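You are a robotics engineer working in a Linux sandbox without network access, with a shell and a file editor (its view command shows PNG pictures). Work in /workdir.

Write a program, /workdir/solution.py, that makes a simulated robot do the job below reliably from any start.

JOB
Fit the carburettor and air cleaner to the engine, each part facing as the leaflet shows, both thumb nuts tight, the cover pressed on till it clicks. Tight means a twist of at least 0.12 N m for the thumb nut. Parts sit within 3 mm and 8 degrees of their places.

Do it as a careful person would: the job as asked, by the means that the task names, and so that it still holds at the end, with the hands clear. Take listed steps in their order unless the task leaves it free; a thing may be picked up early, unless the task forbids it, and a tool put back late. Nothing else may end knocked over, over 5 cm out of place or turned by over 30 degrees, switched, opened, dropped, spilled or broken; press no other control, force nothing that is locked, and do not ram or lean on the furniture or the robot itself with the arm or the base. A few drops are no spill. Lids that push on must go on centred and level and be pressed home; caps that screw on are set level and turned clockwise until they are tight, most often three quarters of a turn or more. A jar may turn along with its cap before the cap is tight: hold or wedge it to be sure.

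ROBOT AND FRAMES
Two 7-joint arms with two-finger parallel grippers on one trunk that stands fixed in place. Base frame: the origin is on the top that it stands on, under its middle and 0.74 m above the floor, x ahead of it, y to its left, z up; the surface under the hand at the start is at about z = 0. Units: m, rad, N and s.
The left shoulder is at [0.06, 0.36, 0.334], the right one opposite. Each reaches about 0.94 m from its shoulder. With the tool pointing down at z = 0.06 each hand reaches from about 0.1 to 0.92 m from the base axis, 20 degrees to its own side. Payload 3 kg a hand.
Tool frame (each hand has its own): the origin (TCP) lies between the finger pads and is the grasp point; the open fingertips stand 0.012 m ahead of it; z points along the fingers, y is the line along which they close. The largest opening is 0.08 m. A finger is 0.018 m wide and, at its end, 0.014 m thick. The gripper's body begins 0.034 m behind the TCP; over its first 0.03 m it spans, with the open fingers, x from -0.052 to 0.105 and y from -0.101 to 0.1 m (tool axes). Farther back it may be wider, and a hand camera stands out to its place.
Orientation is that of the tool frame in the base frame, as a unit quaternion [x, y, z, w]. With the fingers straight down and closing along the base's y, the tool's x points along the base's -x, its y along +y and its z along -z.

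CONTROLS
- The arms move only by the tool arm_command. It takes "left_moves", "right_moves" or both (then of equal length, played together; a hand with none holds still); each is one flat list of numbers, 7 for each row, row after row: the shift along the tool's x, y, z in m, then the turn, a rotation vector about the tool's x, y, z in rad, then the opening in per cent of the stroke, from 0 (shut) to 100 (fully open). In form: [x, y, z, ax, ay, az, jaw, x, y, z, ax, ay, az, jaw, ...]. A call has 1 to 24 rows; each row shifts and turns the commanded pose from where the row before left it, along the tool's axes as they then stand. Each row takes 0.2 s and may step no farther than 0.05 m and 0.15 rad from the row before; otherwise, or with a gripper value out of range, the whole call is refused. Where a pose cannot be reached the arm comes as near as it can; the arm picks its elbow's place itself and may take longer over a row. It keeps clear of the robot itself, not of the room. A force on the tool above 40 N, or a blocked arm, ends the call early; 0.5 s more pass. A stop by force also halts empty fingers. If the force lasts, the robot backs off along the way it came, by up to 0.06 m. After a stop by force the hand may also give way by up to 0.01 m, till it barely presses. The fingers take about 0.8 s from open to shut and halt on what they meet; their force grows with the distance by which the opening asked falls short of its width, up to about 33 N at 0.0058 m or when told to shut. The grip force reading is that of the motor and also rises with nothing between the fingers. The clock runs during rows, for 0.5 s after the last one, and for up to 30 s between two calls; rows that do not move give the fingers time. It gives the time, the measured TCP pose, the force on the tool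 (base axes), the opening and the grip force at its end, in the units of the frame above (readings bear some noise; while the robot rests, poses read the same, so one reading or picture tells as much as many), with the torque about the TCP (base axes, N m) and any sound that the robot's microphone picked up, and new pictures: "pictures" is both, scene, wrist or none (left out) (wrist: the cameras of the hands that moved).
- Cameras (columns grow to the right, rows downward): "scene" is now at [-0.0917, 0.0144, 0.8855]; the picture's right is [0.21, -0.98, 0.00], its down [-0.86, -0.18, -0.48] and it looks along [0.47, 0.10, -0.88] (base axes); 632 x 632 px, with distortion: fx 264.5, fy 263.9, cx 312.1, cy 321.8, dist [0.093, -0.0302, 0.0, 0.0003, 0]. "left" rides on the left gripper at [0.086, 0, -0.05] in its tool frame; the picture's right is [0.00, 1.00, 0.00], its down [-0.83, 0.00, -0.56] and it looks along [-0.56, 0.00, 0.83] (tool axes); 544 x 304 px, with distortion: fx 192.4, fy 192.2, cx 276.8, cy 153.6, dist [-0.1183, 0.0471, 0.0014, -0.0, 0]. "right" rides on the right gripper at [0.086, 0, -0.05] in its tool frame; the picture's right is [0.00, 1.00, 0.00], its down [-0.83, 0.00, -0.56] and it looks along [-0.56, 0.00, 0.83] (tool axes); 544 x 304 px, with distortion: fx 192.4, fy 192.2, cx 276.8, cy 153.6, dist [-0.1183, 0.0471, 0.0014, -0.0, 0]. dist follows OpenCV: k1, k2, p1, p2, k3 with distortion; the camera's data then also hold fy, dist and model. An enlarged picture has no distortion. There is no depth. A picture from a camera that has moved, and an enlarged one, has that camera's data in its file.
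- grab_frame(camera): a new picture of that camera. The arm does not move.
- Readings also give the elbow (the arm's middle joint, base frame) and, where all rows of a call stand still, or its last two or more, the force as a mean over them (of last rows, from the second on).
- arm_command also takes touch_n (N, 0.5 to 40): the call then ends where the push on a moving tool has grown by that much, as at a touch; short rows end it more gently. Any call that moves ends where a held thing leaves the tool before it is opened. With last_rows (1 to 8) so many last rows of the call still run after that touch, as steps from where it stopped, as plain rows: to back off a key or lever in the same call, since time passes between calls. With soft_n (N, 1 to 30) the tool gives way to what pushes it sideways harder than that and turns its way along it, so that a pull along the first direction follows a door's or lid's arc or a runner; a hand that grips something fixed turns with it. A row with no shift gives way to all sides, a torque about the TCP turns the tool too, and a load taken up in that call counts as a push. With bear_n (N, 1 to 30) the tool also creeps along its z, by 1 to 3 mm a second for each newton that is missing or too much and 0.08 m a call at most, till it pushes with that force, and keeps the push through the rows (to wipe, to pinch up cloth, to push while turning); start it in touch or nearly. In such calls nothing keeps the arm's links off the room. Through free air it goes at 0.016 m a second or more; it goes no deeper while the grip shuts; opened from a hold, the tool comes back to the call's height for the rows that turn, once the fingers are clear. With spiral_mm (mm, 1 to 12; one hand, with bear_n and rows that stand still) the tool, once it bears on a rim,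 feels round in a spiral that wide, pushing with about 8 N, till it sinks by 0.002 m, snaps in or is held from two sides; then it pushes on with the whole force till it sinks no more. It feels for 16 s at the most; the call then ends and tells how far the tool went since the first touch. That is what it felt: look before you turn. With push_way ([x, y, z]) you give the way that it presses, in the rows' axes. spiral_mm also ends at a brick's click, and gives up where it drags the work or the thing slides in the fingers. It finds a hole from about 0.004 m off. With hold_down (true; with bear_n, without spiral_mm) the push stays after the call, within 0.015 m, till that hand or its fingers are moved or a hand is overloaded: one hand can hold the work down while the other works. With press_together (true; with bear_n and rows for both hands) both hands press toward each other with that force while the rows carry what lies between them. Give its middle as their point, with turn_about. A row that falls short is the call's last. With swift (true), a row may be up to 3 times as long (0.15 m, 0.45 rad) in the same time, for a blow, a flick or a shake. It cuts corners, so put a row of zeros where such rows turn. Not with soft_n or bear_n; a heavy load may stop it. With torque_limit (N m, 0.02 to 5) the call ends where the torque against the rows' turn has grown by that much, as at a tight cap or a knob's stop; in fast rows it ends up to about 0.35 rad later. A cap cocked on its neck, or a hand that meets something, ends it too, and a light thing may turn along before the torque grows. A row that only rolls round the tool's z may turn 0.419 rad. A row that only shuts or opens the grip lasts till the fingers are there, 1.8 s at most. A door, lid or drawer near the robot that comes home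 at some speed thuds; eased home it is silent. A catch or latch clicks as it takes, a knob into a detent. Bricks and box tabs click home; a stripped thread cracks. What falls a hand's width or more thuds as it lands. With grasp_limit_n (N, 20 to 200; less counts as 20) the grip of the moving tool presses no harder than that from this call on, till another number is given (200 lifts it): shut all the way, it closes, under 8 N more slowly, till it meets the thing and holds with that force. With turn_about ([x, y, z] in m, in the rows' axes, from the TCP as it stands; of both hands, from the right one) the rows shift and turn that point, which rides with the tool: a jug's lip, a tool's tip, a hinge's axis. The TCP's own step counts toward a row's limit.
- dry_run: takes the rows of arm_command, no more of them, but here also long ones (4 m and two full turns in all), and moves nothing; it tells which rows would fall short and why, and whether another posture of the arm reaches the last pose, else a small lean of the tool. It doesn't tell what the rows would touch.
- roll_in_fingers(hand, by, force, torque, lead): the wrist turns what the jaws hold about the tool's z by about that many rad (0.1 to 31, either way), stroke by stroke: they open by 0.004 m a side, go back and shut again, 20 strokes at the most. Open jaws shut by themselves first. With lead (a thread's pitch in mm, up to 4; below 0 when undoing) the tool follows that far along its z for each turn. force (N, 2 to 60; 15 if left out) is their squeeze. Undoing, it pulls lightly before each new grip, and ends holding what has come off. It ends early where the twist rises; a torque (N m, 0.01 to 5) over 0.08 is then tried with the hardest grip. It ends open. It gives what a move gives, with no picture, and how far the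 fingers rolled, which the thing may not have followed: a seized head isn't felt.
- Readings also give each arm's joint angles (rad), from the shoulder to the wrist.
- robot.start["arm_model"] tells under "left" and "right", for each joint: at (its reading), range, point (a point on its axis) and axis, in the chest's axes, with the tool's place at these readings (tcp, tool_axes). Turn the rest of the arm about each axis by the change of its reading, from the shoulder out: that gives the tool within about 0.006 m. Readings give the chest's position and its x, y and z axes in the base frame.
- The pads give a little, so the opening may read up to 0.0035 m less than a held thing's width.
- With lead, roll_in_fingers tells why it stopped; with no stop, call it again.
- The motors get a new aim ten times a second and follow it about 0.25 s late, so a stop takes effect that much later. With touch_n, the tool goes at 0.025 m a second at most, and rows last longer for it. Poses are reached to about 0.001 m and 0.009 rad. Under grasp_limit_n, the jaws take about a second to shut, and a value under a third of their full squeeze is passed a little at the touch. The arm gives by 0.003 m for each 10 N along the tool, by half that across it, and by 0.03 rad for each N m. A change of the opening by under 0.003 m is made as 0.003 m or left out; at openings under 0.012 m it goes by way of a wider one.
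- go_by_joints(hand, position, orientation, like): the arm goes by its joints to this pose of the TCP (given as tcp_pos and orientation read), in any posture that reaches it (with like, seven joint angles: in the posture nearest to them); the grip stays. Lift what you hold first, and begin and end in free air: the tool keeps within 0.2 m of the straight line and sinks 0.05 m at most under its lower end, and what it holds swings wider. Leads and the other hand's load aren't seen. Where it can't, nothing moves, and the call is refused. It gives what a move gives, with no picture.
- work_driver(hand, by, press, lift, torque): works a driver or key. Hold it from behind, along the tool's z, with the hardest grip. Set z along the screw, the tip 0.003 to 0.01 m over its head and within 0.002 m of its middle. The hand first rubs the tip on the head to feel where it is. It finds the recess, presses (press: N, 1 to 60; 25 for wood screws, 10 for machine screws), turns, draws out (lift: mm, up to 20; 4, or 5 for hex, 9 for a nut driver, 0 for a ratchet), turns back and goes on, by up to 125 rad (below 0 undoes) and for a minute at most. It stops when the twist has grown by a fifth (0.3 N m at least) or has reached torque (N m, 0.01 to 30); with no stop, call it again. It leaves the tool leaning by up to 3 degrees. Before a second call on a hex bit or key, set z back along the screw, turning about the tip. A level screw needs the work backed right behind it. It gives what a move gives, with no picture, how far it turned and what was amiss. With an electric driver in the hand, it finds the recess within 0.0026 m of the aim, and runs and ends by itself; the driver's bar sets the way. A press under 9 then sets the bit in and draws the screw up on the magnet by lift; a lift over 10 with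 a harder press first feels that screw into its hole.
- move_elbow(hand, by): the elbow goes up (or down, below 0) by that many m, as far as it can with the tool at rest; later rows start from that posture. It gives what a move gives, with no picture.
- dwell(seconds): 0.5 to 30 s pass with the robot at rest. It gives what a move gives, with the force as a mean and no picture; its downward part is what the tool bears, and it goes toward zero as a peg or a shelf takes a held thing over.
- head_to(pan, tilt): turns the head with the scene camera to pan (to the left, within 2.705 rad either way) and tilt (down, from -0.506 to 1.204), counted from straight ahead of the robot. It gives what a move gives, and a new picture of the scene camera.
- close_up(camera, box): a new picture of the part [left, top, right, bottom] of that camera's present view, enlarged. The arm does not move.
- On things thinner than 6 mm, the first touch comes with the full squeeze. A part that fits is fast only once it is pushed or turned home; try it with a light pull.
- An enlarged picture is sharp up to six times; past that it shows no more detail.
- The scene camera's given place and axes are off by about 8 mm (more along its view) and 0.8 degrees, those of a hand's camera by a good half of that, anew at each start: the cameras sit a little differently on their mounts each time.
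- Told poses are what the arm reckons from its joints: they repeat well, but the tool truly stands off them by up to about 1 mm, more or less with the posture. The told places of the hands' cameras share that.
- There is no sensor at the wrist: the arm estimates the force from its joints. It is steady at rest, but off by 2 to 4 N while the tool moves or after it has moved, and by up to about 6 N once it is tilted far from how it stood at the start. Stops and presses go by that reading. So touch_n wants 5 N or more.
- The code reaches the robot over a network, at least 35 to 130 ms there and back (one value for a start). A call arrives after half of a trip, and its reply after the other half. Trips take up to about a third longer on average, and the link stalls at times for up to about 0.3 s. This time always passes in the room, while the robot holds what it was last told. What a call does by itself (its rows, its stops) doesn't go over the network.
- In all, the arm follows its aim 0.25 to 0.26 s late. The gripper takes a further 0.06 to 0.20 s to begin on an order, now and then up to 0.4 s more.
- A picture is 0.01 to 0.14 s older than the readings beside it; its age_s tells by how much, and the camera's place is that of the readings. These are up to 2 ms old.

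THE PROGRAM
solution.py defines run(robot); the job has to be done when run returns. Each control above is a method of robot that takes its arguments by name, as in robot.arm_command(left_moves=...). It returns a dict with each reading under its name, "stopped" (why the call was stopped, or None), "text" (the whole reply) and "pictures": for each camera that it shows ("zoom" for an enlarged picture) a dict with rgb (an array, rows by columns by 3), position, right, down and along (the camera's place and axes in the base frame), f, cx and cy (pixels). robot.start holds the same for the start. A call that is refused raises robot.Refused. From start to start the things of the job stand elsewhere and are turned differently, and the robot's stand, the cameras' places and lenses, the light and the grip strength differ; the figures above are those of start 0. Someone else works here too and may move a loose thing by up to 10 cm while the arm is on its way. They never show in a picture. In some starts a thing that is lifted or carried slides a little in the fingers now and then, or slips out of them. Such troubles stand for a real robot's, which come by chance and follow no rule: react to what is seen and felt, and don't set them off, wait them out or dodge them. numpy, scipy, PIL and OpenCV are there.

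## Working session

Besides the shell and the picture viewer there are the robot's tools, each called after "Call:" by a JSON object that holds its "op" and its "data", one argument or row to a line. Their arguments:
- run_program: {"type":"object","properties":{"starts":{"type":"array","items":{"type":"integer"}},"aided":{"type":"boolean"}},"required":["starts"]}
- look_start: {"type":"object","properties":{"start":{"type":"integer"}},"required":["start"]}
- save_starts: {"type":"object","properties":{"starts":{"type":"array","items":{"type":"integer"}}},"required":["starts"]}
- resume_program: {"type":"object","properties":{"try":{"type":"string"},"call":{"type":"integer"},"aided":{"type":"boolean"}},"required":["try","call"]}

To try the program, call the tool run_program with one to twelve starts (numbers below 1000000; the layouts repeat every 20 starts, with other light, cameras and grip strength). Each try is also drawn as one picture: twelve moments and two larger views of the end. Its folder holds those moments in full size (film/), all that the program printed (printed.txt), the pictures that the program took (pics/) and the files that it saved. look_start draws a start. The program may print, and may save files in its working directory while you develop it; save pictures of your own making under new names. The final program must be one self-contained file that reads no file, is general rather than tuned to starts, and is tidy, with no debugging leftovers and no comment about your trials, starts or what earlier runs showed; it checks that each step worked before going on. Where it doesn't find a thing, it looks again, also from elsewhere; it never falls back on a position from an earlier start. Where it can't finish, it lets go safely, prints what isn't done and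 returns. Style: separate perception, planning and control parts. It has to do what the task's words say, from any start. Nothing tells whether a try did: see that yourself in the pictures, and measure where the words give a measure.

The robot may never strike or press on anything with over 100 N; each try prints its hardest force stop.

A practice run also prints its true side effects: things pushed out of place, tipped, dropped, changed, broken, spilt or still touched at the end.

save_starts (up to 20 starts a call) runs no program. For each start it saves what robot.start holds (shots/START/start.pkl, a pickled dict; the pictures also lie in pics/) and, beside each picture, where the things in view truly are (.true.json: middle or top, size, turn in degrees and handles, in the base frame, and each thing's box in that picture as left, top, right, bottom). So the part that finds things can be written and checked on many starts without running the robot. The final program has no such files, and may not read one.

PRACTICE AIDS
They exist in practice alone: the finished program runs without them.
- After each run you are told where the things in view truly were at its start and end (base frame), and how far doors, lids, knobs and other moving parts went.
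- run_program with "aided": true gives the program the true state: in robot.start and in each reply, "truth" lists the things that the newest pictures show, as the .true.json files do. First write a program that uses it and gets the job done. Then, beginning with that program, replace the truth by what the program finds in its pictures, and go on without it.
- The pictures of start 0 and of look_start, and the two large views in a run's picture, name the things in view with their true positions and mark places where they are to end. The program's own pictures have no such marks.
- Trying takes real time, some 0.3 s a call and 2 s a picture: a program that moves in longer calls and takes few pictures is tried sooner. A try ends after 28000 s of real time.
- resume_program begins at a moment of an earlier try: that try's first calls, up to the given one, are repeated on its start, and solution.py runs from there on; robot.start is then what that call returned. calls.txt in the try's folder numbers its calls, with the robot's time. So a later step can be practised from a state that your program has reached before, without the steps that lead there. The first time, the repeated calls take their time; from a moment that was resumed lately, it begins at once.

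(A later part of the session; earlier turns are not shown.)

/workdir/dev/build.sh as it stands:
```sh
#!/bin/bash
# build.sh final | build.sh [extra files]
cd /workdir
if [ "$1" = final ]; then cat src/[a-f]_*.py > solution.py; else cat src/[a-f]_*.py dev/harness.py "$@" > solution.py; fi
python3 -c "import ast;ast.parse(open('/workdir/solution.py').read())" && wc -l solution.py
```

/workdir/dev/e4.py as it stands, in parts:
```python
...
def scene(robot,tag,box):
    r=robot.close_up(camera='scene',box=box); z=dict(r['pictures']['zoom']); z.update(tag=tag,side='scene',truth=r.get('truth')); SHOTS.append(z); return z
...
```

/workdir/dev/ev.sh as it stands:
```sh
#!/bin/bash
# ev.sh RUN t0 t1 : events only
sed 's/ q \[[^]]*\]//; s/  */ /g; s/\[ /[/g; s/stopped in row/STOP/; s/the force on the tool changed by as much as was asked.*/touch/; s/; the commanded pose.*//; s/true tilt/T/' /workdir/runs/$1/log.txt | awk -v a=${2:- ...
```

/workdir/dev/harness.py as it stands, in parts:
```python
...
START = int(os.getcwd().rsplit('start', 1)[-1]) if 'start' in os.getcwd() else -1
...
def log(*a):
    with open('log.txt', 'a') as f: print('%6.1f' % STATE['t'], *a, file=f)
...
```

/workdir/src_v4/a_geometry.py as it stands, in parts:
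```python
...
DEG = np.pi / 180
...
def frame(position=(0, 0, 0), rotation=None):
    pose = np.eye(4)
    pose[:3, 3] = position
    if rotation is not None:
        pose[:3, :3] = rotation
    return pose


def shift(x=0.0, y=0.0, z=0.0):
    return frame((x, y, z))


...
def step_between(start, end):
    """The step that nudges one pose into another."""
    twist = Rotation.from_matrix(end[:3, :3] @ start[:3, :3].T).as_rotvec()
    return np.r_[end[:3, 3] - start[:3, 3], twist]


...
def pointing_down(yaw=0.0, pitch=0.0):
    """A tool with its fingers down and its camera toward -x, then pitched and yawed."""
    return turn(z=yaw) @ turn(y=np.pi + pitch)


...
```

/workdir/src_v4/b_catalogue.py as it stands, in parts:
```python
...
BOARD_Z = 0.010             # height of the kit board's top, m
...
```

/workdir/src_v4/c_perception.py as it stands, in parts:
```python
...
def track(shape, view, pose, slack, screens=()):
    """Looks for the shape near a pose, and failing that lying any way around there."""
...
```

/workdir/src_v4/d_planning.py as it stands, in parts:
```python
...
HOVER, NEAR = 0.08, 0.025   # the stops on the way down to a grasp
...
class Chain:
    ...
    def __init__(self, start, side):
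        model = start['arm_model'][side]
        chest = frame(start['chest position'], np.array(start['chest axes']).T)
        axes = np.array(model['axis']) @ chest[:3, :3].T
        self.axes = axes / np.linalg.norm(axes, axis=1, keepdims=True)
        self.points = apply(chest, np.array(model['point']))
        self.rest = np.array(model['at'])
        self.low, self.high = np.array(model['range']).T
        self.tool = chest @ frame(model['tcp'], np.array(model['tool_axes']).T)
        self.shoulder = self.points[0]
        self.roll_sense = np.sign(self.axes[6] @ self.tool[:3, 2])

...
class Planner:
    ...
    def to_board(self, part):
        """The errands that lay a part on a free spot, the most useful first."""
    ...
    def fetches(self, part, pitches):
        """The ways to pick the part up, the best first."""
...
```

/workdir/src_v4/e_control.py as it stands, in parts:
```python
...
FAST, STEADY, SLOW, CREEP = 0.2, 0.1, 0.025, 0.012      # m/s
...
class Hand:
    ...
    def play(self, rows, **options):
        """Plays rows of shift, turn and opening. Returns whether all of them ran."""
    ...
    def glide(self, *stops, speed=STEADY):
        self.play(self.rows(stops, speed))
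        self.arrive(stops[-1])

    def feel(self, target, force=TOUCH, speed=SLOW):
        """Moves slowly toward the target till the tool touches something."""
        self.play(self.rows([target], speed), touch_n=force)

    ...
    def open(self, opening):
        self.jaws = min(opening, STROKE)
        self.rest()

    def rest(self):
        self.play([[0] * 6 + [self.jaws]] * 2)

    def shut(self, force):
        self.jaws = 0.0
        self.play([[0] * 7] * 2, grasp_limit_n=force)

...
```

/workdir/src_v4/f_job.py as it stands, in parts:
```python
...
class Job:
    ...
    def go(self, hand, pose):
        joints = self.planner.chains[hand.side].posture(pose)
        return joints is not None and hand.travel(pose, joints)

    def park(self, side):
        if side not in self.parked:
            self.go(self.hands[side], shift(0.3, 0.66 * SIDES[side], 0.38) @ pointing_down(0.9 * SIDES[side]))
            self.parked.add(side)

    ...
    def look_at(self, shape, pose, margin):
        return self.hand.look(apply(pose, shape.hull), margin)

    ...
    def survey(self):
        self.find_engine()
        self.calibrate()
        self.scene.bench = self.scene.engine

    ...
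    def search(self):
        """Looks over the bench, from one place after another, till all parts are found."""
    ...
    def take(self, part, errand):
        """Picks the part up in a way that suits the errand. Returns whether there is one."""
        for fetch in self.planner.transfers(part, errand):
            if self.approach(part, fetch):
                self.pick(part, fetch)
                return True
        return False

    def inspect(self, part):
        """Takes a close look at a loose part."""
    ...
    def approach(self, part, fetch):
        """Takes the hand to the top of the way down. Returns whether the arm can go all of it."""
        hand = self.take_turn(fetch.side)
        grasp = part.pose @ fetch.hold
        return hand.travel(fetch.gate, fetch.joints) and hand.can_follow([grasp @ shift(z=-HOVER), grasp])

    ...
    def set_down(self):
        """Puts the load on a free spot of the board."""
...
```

View /workdir/pics/a.png

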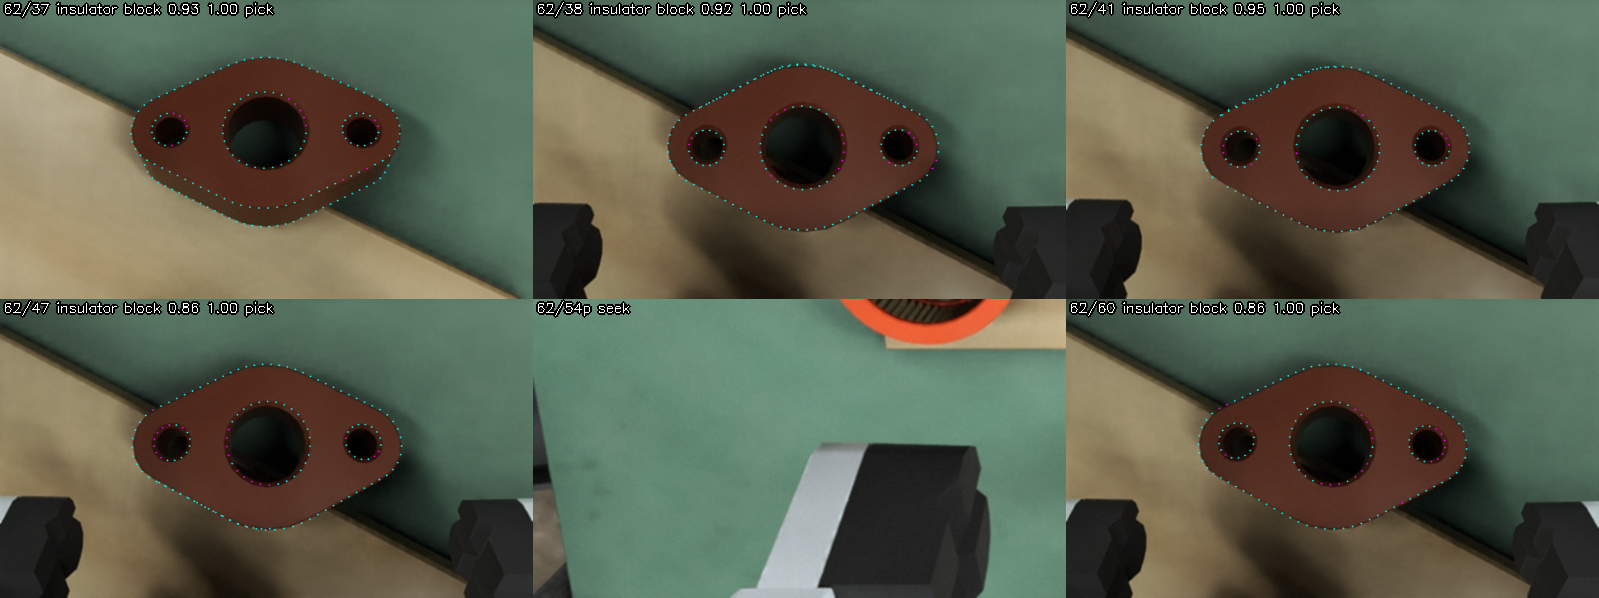

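```bash
cd /workdir && for s in 61 63 64 65; do echo "== $s"; t=$(grep DROP runs/019_start$s/log.txt | tail -1 | awk '{print $1}'); G='PLAN|PRINT|DROP|DRY| v[0-9]+ ' W=200 dev/ev.sh 019_start$s $t | head -14; done
```

```text
== 61
 280.2 DROP carburettor [428.2 223.6 288.5]
 282.9 PRINT carburettor: (test) let go
 290.6 v80 seek identify carburettor sup 0.44 col 0.20 [415.4 83.2 30.4] tilt 0.0 yaw 90.5 ERR [-1.1 -148.8 3.4] T 0 yaw -134.0
 290.6 v81 seek identify carburettor sup 0.19 col 0.26 [588. -367.2 32.5] tilt 0.0 yaw 172.2 ERR [167. -590. 5.5] T 0 yaw -134.0
 290.6 v82 seek identify carburettor sup 0.47 col 0.08 [517.9 75.8 29.4] tilt 13.9 yaw -83.6 ERR [86.2 -153.2 3.6] T 0 yaw -134.0
 290.6 v83 seek identify carburettor sup 0.21 col 0.16 [356.2 -328.3 27.8] tilt 14.0 yaw 178.0 ERR [-65.4 -551. 2.2] T 0 yaw -134.0
 297.8 v85 seek identify carburettor sup 0.77 col 0.90 [427.4 223.6 26.6] tilt 0.0 yaw -133.4 ERR [-0.7 0.2 -0.4] T 0 yaw -134.0
 299.9 v86 inspect track carburettor sup 0.90 col 0.91 [427.2 222.9 27.4] tilt 2.4 yaw -134.2 ERR [-0.8 -0.5 0.2] T 0 yaw -134.0
 299.9 PRINT carburettor: there is no way to take hold of it
 300.9 v87 inspect track carburettor sup 0.91 col 0.91 [427.3 222.9 27.5] tilt 2.5 yaw -134.3 ERR [-0.7 -0.5 0.4] T 0 yaw -134.0
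 300.9 PRINT carburettor: there is no way to take hold of it
 301.8 v88 inspect track carburettor sup 0.90 col 0.91 [427.2 222.9 27.7] tilt 2.6 yaw -134.4 ERR [-0.8 -0.4 0.5] T 0 yaw -134.0
 301.8 PRINT carburettor: there is no way to take hold of it
 302.7 v89 inspect track carburettor sup 0.88 col 0.90 [427.8 223.1 26.8] tilt 0.0 yaw -133.5 ERR [-0.2 -0.2 -0.2] T 0 yaw -134.0
== 63
 180.4 DROP baffle plate [393.4 346.3 287.1]
 183.1 PRINT baffle plate: (test) let go
 190.2 v82 seek identify baffle plate sup 0.19 col 0.03 [551.7 -353.9 13.9] tilt 0.0 yaw -87.2 ERR [168.7 -675.9 3.1] T 0 yaw -104.0
 196.1 v84 seek identify baffle plate sup 0.96 col 0.97 [382.9 323.2 8. ] tilt 0.0 yaw -103.6 ERR [-0.1 1.2 -2.8] T 0 yaw -104.0
 196.1 PLAN carburettor left angle 90 relpitch 12 tilt 12 cost 0.74 [-0. -0.4 -0.1 2.5 0. 1.2 0.1]
 199.7 v85 pick track carburettor sup 0.97 col 0.86 [414.4 385.8 27. ] tilt 0.0 yaw 103.3 ERR [1.2 0.6 0. ] T 0 yaw 103.0
 202.6 v86 pick track carburettor sup 0.92 col 0.67 [414.1 385.5 27.6] tilt 0.0 yaw 103.3 ERR [0.9 0.3 0.6] T 0 yaw 103.0
 202.6 v86 pick settle carburettor sup 0.88 col 0.66 [414.3 385.7 27.3] tilt 0.0 yaw 103.3 ERR [1.1 0.5 0.3] T 0 yaw 103.0
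 227.3 v87 inspect track carburettor sup 0.90 col 0.90 [288.1 -206.1 26.5] tilt 0.0 yaw -0.7 ERR [0.1 -1.5 -0.5] T 0 yaw -1.0
 227.3 PRINT baffle plate: the carburettor had to be laid out afresh
 232.6 v88 inspect track baffle plate sup 0.89 col 0.97 [384.2 322. 8.3] tilt 0.0 yaw -103.3 ERR [1.2 0. -2.5] T 0 yaw -104.0
 232.6 PRINT baffle plate: there is no way to take hold of it
 233.6 v89 inspect track baffle plate sup 0.90 col 0.97 [384.2 321.8 8.4] tilt 0.0 yaw -103.2 ERR [1.2 -0.2 -2.4] T 0 yaw -104.0
 233.6 PRINT baffle plate: there is no way to take hold of it
== 64
 163.8 DROP baffle plate [359.1 311.7 202.2]
 166.7 PRINT baffle plate: (test) let go
 176.0 v52 seek identify baffle plate sup 0.28 col 0.21 [354.7 -427.9 19.6] tilt 13.0 yaw 178.9 ERR [-0.3 -739.9 8.8] T 0 yaw -90.0
 176.0 v53 seek identify baffle plate sup 0.17 col 0.13 [320.5 -337.5 11.1] tilt 0.0 yaw 128.7 ERR [-34.5 -649.5 0.3] T 0 yaw -90.0
 182.4 v55 seek identify baffle plate sup 0.89 col 0.96 [355.4 310.1 23. ] tilt 6.6 yaw -90.9 ERR [0.4 -1.9 12.2] T 0 yaw -90.0
 182.4 PLAN baffle plate left angle 90 relpitch 12 tilt 12 cost 1.25 [0.2 -0.5 -0.2 2.7 0. 1.2 0.1]
 186.5 v56 pick track baffle plate sup 0.95 col 0.94 [356.6 312.1 9.4] tilt 0.0 yaw -90.0 ERR [1.6 0.1 -1.4] T 0 yaw -90.0
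 186.5 PRINT baffle plate: it lies otherwise than it seemed
 189.2 PLAN carburettor left angle 90 relpitch 0 tilt 0 cost 0.49 [0.4 -0.4 -0.1 2.6 -0. 1. -1.8]
 194.5 v57 pick track carburettor sup 0.91 col 0.52 [435.8 233.5 27. ] tilt 0.0 yaw 149.2 ERR [0.3 0.9 0. ] T 0 yaw 149.0
 197.5 v58 pick track carburettor sup 0.94 col 0.47 [436. 233.9 27.4] tilt 0.0 yaw 149.3 ERR [0.6 1.4 0.4] T 0 yaw 149.0
 197.5 v58 pick settle carburettor sup 0.88 col 0.47 [435.8 233.6 27. ] tilt 0.0 yaw 149.2 ERR [0.4 1. 0. ] T 0 yaw 149.0
 218.0 v59 inspect track carburettor sup 0.95 col 0.83 [455.6 170.4 28.6] tilt 2.4 yaw 179.7 ERR [-1.3 1.9 1.7] T 0 yaw -180.0
 218.0 PRINT baffle plate: the carburettor had to be laid out afresh
== 65
 172.4 DROP baffle plate [380.9 190.2 288.7]
 176.1 PRINT baffle plate: (test) let go
 184.3 v56 seek identify baffle plate sup 0.55 col 0.42 [514. -133.6 15.5] tilt 3.3 yaw -88.7 ERR [129. -337.6 -14.3] T 30 yaw -85.0
 184.3 v57 seek identify baffle plate sup 0.17 col 0.18 [314.7 -405.9 8.6] tilt 0.0 yaw 134.9 ERR [-70.3 -609.9 -21.2] T 30 yaw -85.0
 184.3 v58 seek identify baffle plate sup 0.32 col 0.14 [350.6 -482. 14.4] tilt 13.5 yaw -177.8 ERR [-34.4 -686. -15.4] T 30 yaw -85.0
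 191.3 v60 seek identify baffle plate sup 0.48 col 0.26 [512.7 -115. 17. ] tilt 8.0 yaw -85.7 ERR [127.7 -319. -12.8] T 30 yaw -85.0
 191.3 v61 seek identify baffle plate sup 0.31 col 0.10 [298.7 352.4 28.1] tilt 12.7 yaw -17.2 ERR [-86.3 148.4 -1.7] T 30 yaw -85.0
 191.3 v62 seek identify baffle plate sup 0.30 col 0.10 [488.5 281. 11.5] tilt 0.0 yaw -179.7 ERR [103.5 77. -18.3] T 30 yaw -85.0
 194.2 v64 seek identify baffle plate sup 0.43 col 0.33 [509.7 -130.4 13.7] tilt 31.6 yaw -79.8 ERR [124.7 -334.4 -16.1] T 30 yaw -85.0
 194.2 v65 seek identify baffle plate sup 0.30 col 0.10 [492.8 279.2 13.5] tilt 0.0 yaw 90.1 ERR [107.8 75.2 -16.3] T 30 yaw -85.0
 202.1 v67 seek identify baffle plate sup 0.50 col 0.26 [506. -132.8 27.3] tilt 15.1 yaw -88.5 ERR [121. -336.8 -2.5] T 30 yaw -85.0
 202.1 v68 seek identify baffle plate sup 0.25 col 0.03 [544.7 -408.7 15.6] tilt 0.0 yaw 139.0 ERR [159.7 -612.7 -14.2] T 30 yaw -85.0
 208.8 v70 seek identify baffle plate sup 0.08 col 0.74 [599.8 419.2 25.6] tilt 9.4 yaw -5.9 ERR [214.8 215.2 -4.2] T 30 yaw -85.0
 208.8 v71 seek identify baffle plate sup 0.38 col 0.23 [548.1 627.4 11.5] tilt 1.2 yaw -90.4 ERR [163.1 423.4 -18.3] T 30 yaw -85.0
```

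```bash
cd /workdir && for s in 60 61 67 68 69 70 71; do grep "DROP gasket" runs/019_start$s/log.txt | awk '{print $1}' | while read t; do echo "== $s"; G='PLAN|PRINT|DROP|DRY|STOP|grasp_limit| v[0-9]+ .*gasket sup (0.[6-9]|1)' X='pick refine|pick settle|sight_' W=150 dev/ev.sh 019_start$s $t $(echo "$t+40" | bc) | head -9; done; done
```

```text
== 60
 76.8 DROP gasket [370.2 322.5 101.3]
 79.5 #73 r arm 2 {'grasp_limit_n': 200} p [370.3 323.2 101.8] F [0.6 0.8 -0.3] w 0.0 g 21 
 79.5 PRINT gasket: (test) let go
 95.7 v46 seek identify gasket sup 1.00 col 0.98 [369.7 322.9 15.9] tilt 0.0 yaw 90.6 ERR [-0.3 -1.1 -4.1] T 0 yaw -89.0
 95.7 PLAN gasket left angle 0 relpitch 22 tilt 22 cost 1.97 [-0.2 -0.6 0. 2.8 0.4 1.1 1.2]
 100.8 v47 pick track gasket sup 1.00 col 0.99 [369.5 324.2 19. ] tilt 0.0 yaw 90.7 ERR [-0.5 0.2 -1. ] T 0 yaw -89.0
 103.7 v48 pick track gasket sup 1.00 col 0.98 [369.5 324.6 18.6] tilt 0.0 yaw 90.8 ERR [-0.5 0.6 -1.4] T 0 yaw -89.0
 107.9 #92 l arm 2 {'grasp_limit_n': 20.0} p [369.3 327.2 25.9] F [0.3 -1. 1.3] w 36.7 g 18 
 123.8 v52 <genexpr> refine gasket sup 0.97 col 0.93 [374.5 150.1 98.1] tilt 0.6 yaw -89.9 ERR [-0.5 0.1 -0.9] T 0 yaw 90.0
== 61
 67.7 DROP gasket [297. 220.7 207.1]
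 70.4 #62 r arm 2 {'grasp_limit_n': 200} p [297. 220.7 206.9] F [-0.9 0.1 -0.9] w 0.0 g 24 
 70.4 PRINT gasket: (test) let go
 82.0 v37 seek identify gasket sup 1.00 col 0.87 [297.5 219.3 17.3] tilt 0.0 yaw 89.8 ERR [0.5 -0.7 -2.7] T 0 yaw -90.0
 82.0 PLAN gasket right angle 0 relpitch 12 tilt 12 cost 4.09 [1.2 0.4 -0.1 1.5 -0.1 1.4 -0.4]
 91.7 v38 pick track gasket sup 1.00 col 0.97 [297.8 221.1 19.6] tilt 0.0 yaw 89.9 ERR [0.8 1.1 -0.4] T 0 yaw -90.0
 94.6 v39 pick track gasket sup 0.98 col 0.97 [297.8 220.8 19.6] tilt 0.0 yaw 90.0 ERR [0.8 0.8 -0.4] T 0 yaw -90.0
 97.5 #80 r arm 5 {'touch_n': 7.0} p [298.1 223.3 29.9] F [-0.3 1.6 1.7] w 53.8 g 0 STOP 5 (right hand): touch
 99.3 #81 r arm 2 {'grasp_limit_n': 20.0} p [298.1 223.3 29.9] F [-0.2 1.2 1.1] w 36.0 g 17 
== 61
 221.4 DROP gasket [371.5 225.1 95.7]
 224.4 #188 l arm 2 {'grasp_limit_n': 200} p [371.7 224.8 95.1] F [0.9 -0.1 -1.6] w 0.0 g 26 
 224.4 PRINT gasket: (test) let go
 240.1 v70 seek identify gasket sup 1.00 col 0.88 [372.6 224.5 15.6] tilt 0.0 yaw 90.9 ERR [0.6 -0.5 -4.4] T 0 yaw -89.0
 240.1 PLAN gasket left angle 0 relpitch 0 tilt 0 cost 1.28 [0.4 -0.6 0. 2.7 0. 1. -1.2]
 244.6 v71 pick track gasket sup 1.00 col 0.88 [371.9 224.6 18.9] tilt 0.0 yaw 90.7 ERR [-0.1 -0.4 -1.1] T 0 yaw -89.0
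 247.5 v72 pick track gasket sup 1.00 col 0.95 [372. 224.5 18.7] tilt 0.0 yaw 90.7 ERR [-0. -0.5 -1.3] T 0 yaw -89.0
 251.7 #208 l arm 2 {'grasp_limit_n': 20.0} p [371. 223.8 25.2] F [-0.1 -0.4 -0.9] w 36.8 g 18 
 264.8 v76 <genexpr> refine gasket sup 0.99 col 0.84 [375.1 49.7 116.5] tilt 0.3 yaw -89.6 ERR [0.1 -0.3 -1.5] T 0 yaw -89.0
== 67
 87.5 DROP gasket [291.5 125.5 250.2]
 90.3 #88 l arm 2 {'grasp_limit_n': 200} p [291.6 125.4 250. ] F [0.6 -2.2 -1.8] w 0.0 g 31 
 90.3 PRINT gasket: (test) let go
 105.9 v59 seek identify gasket sup 1.00 col 0.78 [291.2 125.4 17.8] tilt 0.0 yaw 90.1 ERR [-0.8 -0.6 -2.2] T 0 yaw -90.0
 105.9 PLAN gasket left angle 0 relpitch 0 tilt 0 cost 1.44 [0.8 -0.7 -0. 2.8 -0. 1. -0.8]
 110.7 v60 pick track gasket sup 1.00 col 0.80 [291.7 125.4 19.4] tilt 0.0 yaw 89.9 ERR [-0.3 -0.6 -0.6] T 0 yaw -90.0
 113.6 v61 pick track gasket sup 1.00 col 0.92 [291.5 125.6 19.5] tilt 0.0 yaw 89.9 ERR [-0.5 -0.4 -0.5] T 0 yaw -90.0
 118.1 #107 l arm 2 {'grasp_limit_n': 20.0} p [291.9 125.5 25.8] F [1.2 -1.1 0.7] w 36.5 g 18 
 134.4 v65 <genexpr> refine gasket sup 0.99 col 0.60 [374.7 -49.5 98.9] tilt 0.4 yaw -90.3 ERR [-0.3 -0.5 -0.1] T 0 yaw -90.0
== 68
 65.9 DROP gasket [371.1 224.5 96.9]
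 68.8 #56 l arm 2 {'grasp_limit_n': 200} p [371.2 224.4 96.7] F [0. 0. 0.2] w 0.0 g 26 
 68.8 PRINT gasket: (test) let go
 85.3 v32 seek identify gasket sup 1.00 col 0.97 [371.8 225.1 16.2] tilt 0.0 yaw 90.0 ERR [0.8 0.1 -3.8] T 0 yaw -90.0
 85.3 PLAN gasket left angle 0 relpitch 0 tilt 0 cost 1.19 [0.4 -0.6 0. 2.7 0. 1. -1.2]
 90.4 v33 pick track gasket sup 1.00 col 0.98 [370.8 224.3 18.1] tilt 0.0 yaw 90.2 ERR [-0.2 -0.7 -1.9] T 0 yaw -90.0
 93.5 v34 pick track gasket sup 1.00 col 0.98 [370.8 224.6 18.6] tilt 0.0 yaw 90.2 ERR [-0.2 -0.4 -1.4] T 0 yaw -90.0
 97.9 #76 l arm 2 {'grasp_limit_n': 20.0} p [370.9 224. 25.3] F [0.1 0.9 -0.3] w 36.3 g 20 
 116.8 v38 <genexpr> refine gasket sup 0.94 col 0.74 [375.2 49.7 98.7] tilt 0.8 yaw -89.9 ERR [0.2 -1.3 -0.3] T 0 yaw -90.0
== 69
 211.8 DROP gasket [309.9 200.1 293. ]
 214.5 #168 r arm 2 {'grasp_limit_n': 200} p [308.9 200.1 293.2] F [-0.3 -0.5 -1.2] w 0.0 g 29 
 214.5 PRINT gasket: (test) let go
 224.3 v59 seek identify gasket sup 0.97 col 0.98 [306.8 199.3 20.4] tilt 14.4 yaw 88.6 ERR [-0.2 1.3 2.4] T 13 yaw -91.0
 224.3 PLAN gasket right angle 0 relpitch 12 tilt 2 cost 3.98 [1.2 0.2 -0.1 1.9 0. 1. -0.4]
 233.1 v60 pick track gasket sup 0.97 col 0.98 [308.3 199.5 16.8] tilt 12.8 yaw 89.8 ERR [1.3 1.5 -1.2] T 13 yaw -91.0
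 233.1 PRINT gasket: it lies otherwise than it seemed
 243.0 v61 inspect track gasket sup 0.99 col 0.98 [308.8 198.3 14.2] tilt 11.2 yaw 88.5 ERR [1.8 0.3 -3.8] T 13 yaw -91.0
 243.0 PRINT gasket: there is no way to take hold of it
== 70
 69.6 DROP gasket [376.7 357.7 161.3]
 72.6 #60 l arm 2 {'grasp_limit_n': 200} p [376.8 357.6 161.1] F [-0.9 -0.5 0.1] w 0.0 g 22 
 72.6 PRINT gasket: (test) let go
 88.8 v36 seek identify gasket sup 0.99 col 0.97 [377.7 354.2 13.6] tilt 0.0 yaw 92.2 ERR [0.7 -0.8 -3.4] T 12 yaw -90.0
 88.8 PLAN gasket left angle 0 relpitch 0 tilt 0 cost 1.41 [0.1 -0.7 -0.1 2.8 -0. 1. -1.5]
 94.1 v37 pick track gasket sup 0.97 col 0.97 [377.1 353.7 15.4] tilt 11.8 yaw 89.9 ERR [0.1 -1.3 -1.6] T 12 yaw -90.0
 94.1 PRINT gasket: it lies otherwise than it seemed
 97.0 PLAN gasket left angle 0 relpitch 0 tilt 12 cost 1.44 [-0.2 -0.7 0.1 2.8 0.3 1.1 -1.9]
 100.4 v38 pick track gasket sup 0.99 col 0.98 [377.1 353.2 15.8] tilt 11.9 yaw 90.1 ERR [0.1 -1.8 -1.2] T 12 yaw -90.0
== 71
 185.3 DROP gasket [370.7 222.9 274.2]
 187.9 #155 l arm 2 {'grasp_limit_n': 200} p [371.3 222.8 274.1] F [-2.3 1.3 -0.2] w 0.0 g 22 
 187.9 PRINT gasket: (test) let go
 202.4 v55 seek identify gasket sup 1.00 col 0.97 [373. 222.1 16. ] tilt 0.0 yaw 90.9 ERR [1. -0.9 -4. ] T 0 yaw -89.0
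 202.4 PLAN gasket left angle 0 relpitch 0 tilt 0 cost 1.19 [0.4 -0.6 0. 2.7 0. 1. -1.1]
 207.1 v56 pick track gasket sup 1.00 col 0.98 [372.1 222.4 20. ] tilt 0.0 yaw 90.9 ERR [0.1 -0.6 0. ] T 0 yaw -89.0
 210.0 v57 pick track gasket sup 1.00 col 0.97 [372.2 222.6 20.3] tilt 0.0 yaw 90.9 ERR [0.2 -0.4 0.3] T 0 yaw -89.0
 214.2 #174 l arm 2 {'grasp_limit_n': 20.0} p [371.3 222.4 27.8] F [0.1 1.9 0.6] w 36.7 g 18 
 229.2 v61 <genexpr> refine gasket sup 0.97 col 0.86 [375.4 49. 118.2] tilt 0.6 yaw -90.3 ERR [-0.6 -1. 0.2] T 0 yaw -90.0bash: bc: command not found
bash: bc: command not found
bash: bc: command not found
bash: bc: command not found
bash: bc: command not found
bash: bc: command not found
bash: bc: command not found
bash: bc: command not found
```

```bash
cd /workdir && for s in 67 68; do echo "== $s"; t=$(grep DROP runs/019_start$s/log.txt | tail -1 | awk '{print $1}'); G='PLAN|PRINT|DROP|DRY| v[0-9]+ ' W=200 dev/ev.sh 019_start$s $t | head -16; done; echo == 70;  t=$(grep "left the tool" runs/019_start70/log.txt | tail -1 | awk '{print $1}'); G='PLAN|PRINT|DROP|DRY| v[0-9]+ ' W=200 dev/ev.sh 019_start70 $t | head -24; grep -B3 "no longer" runs/019_start{66,67,71}/log.txt -h | grep -v "#" | cut -c1-170 | head -12
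```

```text
== 67
 302.3 DROP filter base [402.4 -80.9 269.2]
 305.8 PRINT filter base: (test) let go
 310.4 v98 seek identify filter base sup 0.37 col 0.90 [501.7 -115.5 26.6] tilt 0.0 yaw 59.4 ERR [-0.3 -0.5 9.6] T 180 yaw -117.0
 316.3 v100 seek identify filter base sup 0.38 col 0.64 [501.7 -115.8 25.8] tilt 0.0 yaw 63.4 ERR [-0.3 -0.8 8.8] T 180 yaw -117.0
 318.4 v102 seek identify filter base sup 0.42 col 0.81 [497.6 -112.6 28. ] tilt 36.5 yaw 62.3 ERR [-4.4 2.4 11. ] T 180 yaw -117.0
 326.0 v104 seek identify filter base sup 0.41 col 0.95 [499.3 -115.3 23.6] tilt 33.7 yaw 68.5 ERR [-2.7 -0.3 6.6] T 180 yaw -117.0
 332.1 v106 seek identify filter base sup 0.61 col 0.55 [606.9 597.5 35.9] tilt 24.7 yaw -152.8 ERR [104.9 712.5 18.9] T 180 yaw -117.0
 332.1 PLAN filter base left angle -45 relpitch 0 tilt 25 cost 0.73 [-0.9 0. 0.4 2.2 0.5 0.7 -1.3]
 336.7 v107 pick track filter base sup 0.29 col 0.13 [633.8 624.7 43.1] tilt 4.8 yaw 149.2 ERR [131.8 739.7 26.1] T 180 yaw -117.0
 336.7 PRINT filter base: it is no longer where it was
 344.9 v109 seek identify filter base sup 0.38 col 0.90 [500.8 -115.8 26.3] tilt 0.0 yaw 59.5 ERR [-1.2 -0.8 9.3] T 180 yaw -117.0
 350.8 v111 seek identify filter base sup 0.39 col 0.64 [502.1 -114.4 27.9] tilt 3.1 yaw 64.3 ERR [0.1 0.6 10.9] T 180 yaw -117.0
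 352.9 v113 seek identify filter base sup 0.42 col 0.86 [497.6 -112.1 29.1] tilt 38.7 yaw 62.3 ERR [-4.4 2.9 12.1] T 180 yaw -117.0
 360.4 v115 seek identify filter base sup 0.40 col 0.96 [496.8 -115.9 28.8] tilt 38.1 yaw 70.5 ERR [-5.2 -0.9 11.8] T 180 yaw -117.0
 366.4 v117 seek identify filter base sup 0.64 col 0.51 [611.4 628. 31.7] tilt 19.7 yaw 48.4 ERR [109.4 743. 14.7] T 180 yaw -117.0
 366.4 PLAN filter base left angle -45 relpitch 0 tilt 20 cost 0.80 [-0.7 0.1 0.1 2.2 0.3 0.7 -0.7]
== 68
 165.9 DROP baffle plate [414. 178.6 257.9]
 169.0 PRINT baffle plate: (test) let go
 183.7 v49 seek identify baffle plate sup 0.21 col 0.19 [410.7 421.9 25.9] tilt 16.8 yaw -4.5 ERR [-94.3 224.9 26.1] T 158 yaw -67.0
 183.7 v50 seek identify baffle plate sup 0.44 col 0.09 [256.8 430.7 10.4] tilt 17.9 yaw -4.4 ERR [-248.2 233.7 10.6] T 158 yaw -67.0
 186.5 v52 seek identify baffle plate sup 0.71 col 0.89 [506.8 200.6 21.7] tilt 20.0 yaw 112.8 ERR [1.8 3.6 21.9] T 158 yaw -67.0
 186.5 PLAN baffle plate left angle 90 relpitch 12 tilt 8 cost 1.39 [0.3 -0.1 0. 2.2 0.1 1.1 0.7]
 190.8 v53 pick track baffle plate sup 0.77 col 0.88 [508.8 198.3 20.7] tilt 21.3 yaw 112.9 ERR [3.8 1.3 20.9] T 158 yaw -67.0
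 194.4 v54 pick track baffle plate sup 0.78 col 0.59 [510.5 199. 20.2] tilt 20.7 yaw -67.2 ERR [5.5 2. 20.4] T 158 yaw -67.0
 194.4 PRINT baffle plate: it lies otherwise than it seemed
 197.8 PLAN baffle plate left angle 90 relpitch 12 tilt 9 cost 1.11 [0.3 -0.1 0. 2.2 0.1 1.1 0.6]
 201.0 v55 pick track baffle plate sup 0.77 col 0.80 [508.5 198.2 20.7] tilt 21.4 yaw 112.9 ERR [3.5 1.2 20.9] T 158 yaw -67.0
 201.0 PRINT baffle plate: it lies otherwise than it seemed
 204.2 PLAN baffle plate left angle 90 relpitch 12 tilt 9 cost 1.03 [0.3 -0.1 0. 2.2 0.1 1.1 0.6]
 207.1 v56 pick track baffle plate sup 0.76 col 0.90 [509. 198.4 21. ] tilt 21.2 yaw 112.9 ERR [4. 1.4 21.2] T 158 yaw -67.0
 210.4 v57 pick track baffle plate sup 0.75 col 0.60 [510.7 198.9 20.2] tilt 20.6 yaw -67.2 ERR [5.7 1.9 20.4] T 158 yaw -67.0
 210.4 PRINT baffle plate: it lies otherwise than it seemed
== 70
 346.0 PRINT filter base: stopped (right hand): the held thing left the tool
 351.3 v85 seek identify filter base sup 0.34 col 0.97 [190.5 179.4 24.2] tilt 8.2 yaw -77.3 ERR [-0.5 1.4 11.2] T 174 yaw 104.0
 357.5 v87 seek identify filter base sup 0.36 col 0.98 [189.2 178.1 20.1] tilt 5.6 yaw -75.9 ERR [-1.8 0.1 7.1] T 174 yaw 104.0
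 359.6 v89 seek identify filter base sup 0.37 col 0.98 [190.4 179.3 23. ] tilt 7.4 yaw 104.3 ERR [-0.6 1.3 10. ] T 174 yaw 104.0
 367.0 v91 seek identify filter base sup 0.44 col 0.99 [195.1 174.7 34.4] tilt 24.2 yaw 100.9 ERR [4.1 -3.3 21.4] T 174 yaw 104.0
 372.8 v93 seek identify filter base sup 0.38 col 0.79 [604.6 784.8 33.2] tilt 17.3 yaw 11.7 ERR [413.6 606.8 20.2] T 174 yaw 104.0
 377.6 v95 seek identify filter base sup 0.22 col 0.94 [550.8 -492.8 20.7] tilt 31.4 yaw 178.3 ERR [359.8 -670.8 7.7] T 174 yaw 104.0
 377.6 v96 seek identify filter base sup 0.21 col 0.95 [128.7 -506.1 9.6] tilt 0.0 yaw 5.6 ERR [-62.3 -684.1 -3.4] T 174 yaw 104.0
 377.6 v97 seek identify filter base sup 0.38 col 0.57 [622.2 -205.1 29.2] tilt 30.8 yaw 81.0 ERR [431.2 -383.1 16.2] T 174 yaw 104.0
 377.6 v98 seek identify filter base sup 0.72 col 0.57 [623.8 -356.4 23.9] tilt 39.7 yaw -171.1 ERR [432.8 -534.4 10.9] T 174 yaw 104.0
 377.6 PLAN filter base right angle 45 relpitch 0 tilt 40 cost 0.75 [-0.7 -0.2 0.5 2.4 1.1 0.7 1.1]
 383.7 v99 pick track filter base sup 0.03 col 0.01 [603.7 -388.7 24.4] tilt 0.0 yaw -116.1 ERR [412.7 -566.7 11.4] T 174 yaw 104.0
 383.7 PRINT filter base: it is no longer where it was
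 389.8 v101 seek identify filter base sup 0.36 col 0.97 [190.6 178.8 23.1] tilt 8.7 yaw 103.3 ERR [-0.4 0.8 10.1] T 174 yaw 104.0
 396.1 v103 seek identify filter base sup 0.34 col 0.98 [190. 178.1 20. ] tilt 5.9 yaw 104.0 ERR [-1. 0.1 7. ] T 174 yaw 104.0
 398.2 v105 seek identify filter base sup 0.37 col 0.98 [189.7 178.6 23. ] tilt 7.1 yaw -76.0 ERR [-1.3 0.6 10. ] T 174 yaw 104.0
 405.6 v107 seek identify filter base sup 0.40 col 0.99 [190.3 178.1 25.7] tilt 7.6 yaw 103.4 ERR [-0.7 0.1 12.7] T 174 yaw 104.0
 405.6 v108 seek identify filter base sup 0.68 col 0.72 [612.4 -186.7 35.1] tilt 19.8 yaw 64.5 ERR [421.4 -364.7 22.1] T 174 yaw 104.0
 405.6 PLAN filter base right angle 0 relpitch 0 tilt 20 cost 0.70 [0.2 -0.1 0.1 2.4 0.1 0.5 -0.9]
 411.8 v109 pick track filter base sup 0.19 col 0.07 [639.3 -187.8 54.8] tilt 5.5 yaw 142.1 ERR [448.3 -365.8 41.8] T 174 yaw 104.0
 411.8 PRINT filter base: it is no longer where it was
 417.5 v111 seek identify filter base sup 0.36 col 0.97 [190.7 178.1 25. ] tilt 9.4 yaw -77.6 ERR [-0.3 0.1 12. ] T 174 yaw 104.0
 417.5 v112 seek identify filter base sup 0.26 col 0.11 [200.1 -186.1 23.4] tilt 0.0 yaw -141.2 ERR [9.1 -364.1 10.4] T 174 yaw 104.0
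 424.1 v114 seek identify filter base sup 0.35 col 0.98 [189.1 178.3 20.5] tilt 5.8 yaw 104.0 ERR [-1.9 0.3 7.5] T 174 yaw 104.0
 214.8    v68 pick track filter base sup 0.74 col 0.90 [ 437.6 -144.6   16.6] tilt 0.0 yaw 89.5 ERR [ 0.6  0.4 -0.4] true tilt 0 yaw -90.0
 218.1    v69 pick track filter base sup 0.19 col 0.39 [ 411.4 -137.1   20.5] tilt 0.0 yaw 71.3 ERR [ 7.4 83.9  3.5] true tilt 0 yaw -90.0
 218.1 PRINT filter base: it is no longer where it was
--
 145.4    v66 pick track insulator block sup 0.94 col 0.99 [209.  155.8  13.4] tilt 14.6 yaw 140.3 ERR [-1.  -0.2 -0.6] true tilt 14 yaw 140.0
 148.6    v67 pick track insulator block sup 0.29 col 0.00 [202.6 131.7   1.2] tilt 9.9 yaw 65.0 ERR [51.6 -3.3 -6.8] true tilt 0 yaw 125.0
 148.6 PRINT insulator block: it is no longer where it was
--
 336.7    v107 pick track filter base sup 0.29 col 0.13 [633.8 624.7  43.1] tilt 4.8 yaw 149.2 ERR [131.8 739.7  26.1] true tilt 180 yaw -117.0
 336.7 PRINT filter base: it is no longer where it was
--
 370.9    v118 pick track filter base sup 0.39 col 0.16 [620.1 649.8  51.1] tilt 0.0 yaw 6.2 ERR [118.1 764.8  34.1] true tilt 180 yaw -117.0
```

```bash
cd /workdir
grep -B4 "left the tool" runs/019_start70/log.txt | grep "#" | cut -c1-120
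cat > dev/x5.py <<'E'
# keep-out sampling (even starts) and gasket off the bare board (odd starts)
def keepout(robot):
    job = Job(robot); job.park('right'); hand = job.hands['left']; chain = job.planner.chains['left']; job.hand = hand
    log('shoulder', chain.shoulder * 1000, job.planner.chains['right'].shoulder * 1000)
    bearing = {2: 10, 4: -60}[START % 20] * DEG
    out = np.array([np.cos(bearing), np.sin(bearing), 0]); rec = []
    for yaw, pitch in ((0, 22), (0, 32), (0, 42), (0, 52), (30, 32), (30, 52), (-30, 32), (-30, 52), (60, 42), (-60, 42), (90, 0), (-90, 0), (90, 22), (180, 0), (180, -22), (180, -40), (150, -25), (-150, -25)):
        R = pointing_down(bearing + yaw * DEG, pitch * DEG); foot = np.r_[chain.shoulder[:2], 0.03]
        gate = frame(foot + out * 0.36 + (0, 0, 0.3)) @ R
        if not job.go(hand, gate): log('no gate', yaw, pitch); continue
        stops = [frame(foot + out * 0.31 + (0, 0, 0.1)) @ R] + [frame(foot + out * r) @ R for r in np.arange(0.30, 0.075, -0.01)]
        rows, here = [], hand.aim
        for s in stops:
            st = step_between(here, s); rows += [*(here[:3, :3].T @ st[:3]), *(here[:3, :3].T @ st[3:]), 96]; here = s
        t = robot.r.dry_run(left_moves=rows)['text']
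        log('YP', yaw, pitch, t[:1500].replace('\n', ' | '))
def bare(robot):
    job = Job(robot); job.survey(); job.search()
    for k in (0, 2):
        part = job.scene.parts[k]; errand = job.planner.to_board(part)[0]
        job.take(part, errand); job.set_down(); job.inspect(part)
        hand = job.hand
        for trial, (press, force) in enumerate(((7, 20), (15, 20), (7, 200))):
            if part.pose is None: job.search()
            part.pose[2, 3] = BOARD_Z
            fetch = next((f for f in job.planner.fetches(part, (0,)) if f.grip.bottoms), None)
            if not fetch: log('NO FETCH'); break
            job.approach(part, fetch); hand = job.hand; hand.jaws = fetch.grip.opening; grasp = part.pose @ fetch.hold
            gate = hand.aim; hand.glide(grasp @ shift(z=-NEAR)); hand.feel(grasp @ shift(z=0.008), press, CREEP)
            hand.shut(force); log('BARE', part.shape.name, press, force, hand.opening * 1000, hand.pose[2, 3] * 1000)
            hand.play(hand.rows([shift(z=0.02) @ hand.aim], SLOW)); hand.rest(); log('BARE lifted', hand.opening * 1000)
            v = job.look_at(part.shape, shift(z=0.02) @ part.pose, 0.02); track(part.shape, v, shift(z=0.02) @ part.pose, 0.02)
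            hand.play(hand.rows([shift(z=-0.017) @ hand.aim], SLOW)); hand.open(fetch.grip.opening); hand.glide(gate); job.inspect(part)
_run = lambda robot: (bare if START % 2 else keepout)(robot)
E
dev/build.sh dev/x5.py
```

```text
 270.1 #203 l arm 1  p [438.6 401.6  66.1] F [-1.1  0.1  3.6] w 75.6 g 0 q [-0.1  0.2 -0.   2.8  0.   0.2 -0.5] 
 271.6 #204 l arm 4 {'touch_n': 7.0} p [438.7 401.8  46.3] F [ 1.2 -0.1  2.6] w 75.6 g 0 q [-0.1  0.2 -0.   2.8  0.   0.
 273.1 #205 l arm 2 {'grasp_limit_n': 200} p [438.6 401.8  46.4] F [ 1.3 -0.2  2.6] w 57.9 g 29 q [-0.1  0.2 -0.   2.8  
 274.0 #206 l arm 1  p [438.3 401.6  58.5] F [1.9 1.  0.9] w 57.9 g 29 q [-0.1  0.2 -0.   2.8  0.   0.2 -0.5] 
 275.6 #207 l arm 7  p [438.3 402.5 226.8] F [2.4 0.1 0.5] w 2.4 g 0 q [-0.1 -0.3 -0.   2.7 -0.   0.7 -0.4] stopped in r
 339.2 #254 r arm 5 {'touch_n': 7.0} p [457.  -46.   26.9] F [-0.4  0.   0.7] w 75.9 g 0 q [ 0.7  0.5 -0.   2.3  0.1  0.
 341.0 #255 r arm 2 {'grasp_limit_n': 200} p [456.8 -45.6  27. ] F [-0.3  0.6 -0.1] w 69.6 g 29 q [ 0.7  0.5 -0.   2.3  
 341.8 #256 r arm 1  p [456.4 -45.5  38.4] F [-0.4  0.8 -1.7] w 69.6 g 29 q [ 0.7  0.5 -0.   2.4  0.   0.3 -0.2] 
 343.9 #257 r arm 7  p [456.1 -44.7 299.5] F [ 0.3  0.3 -2.6] w 69.6 g 29 q [ 0.7 -0.1 -0.   2.3 -0.   1.  -0.1] 
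 346.0 #258 r go_ 0  p [344.1 177.9 259.3] F [-0.1  0.1 -0.8] w 28.5 g 0 q [ 1.   0.3  0.1  1.9 -0.   1.  -1. ] stopped 
1891 solution.py
```

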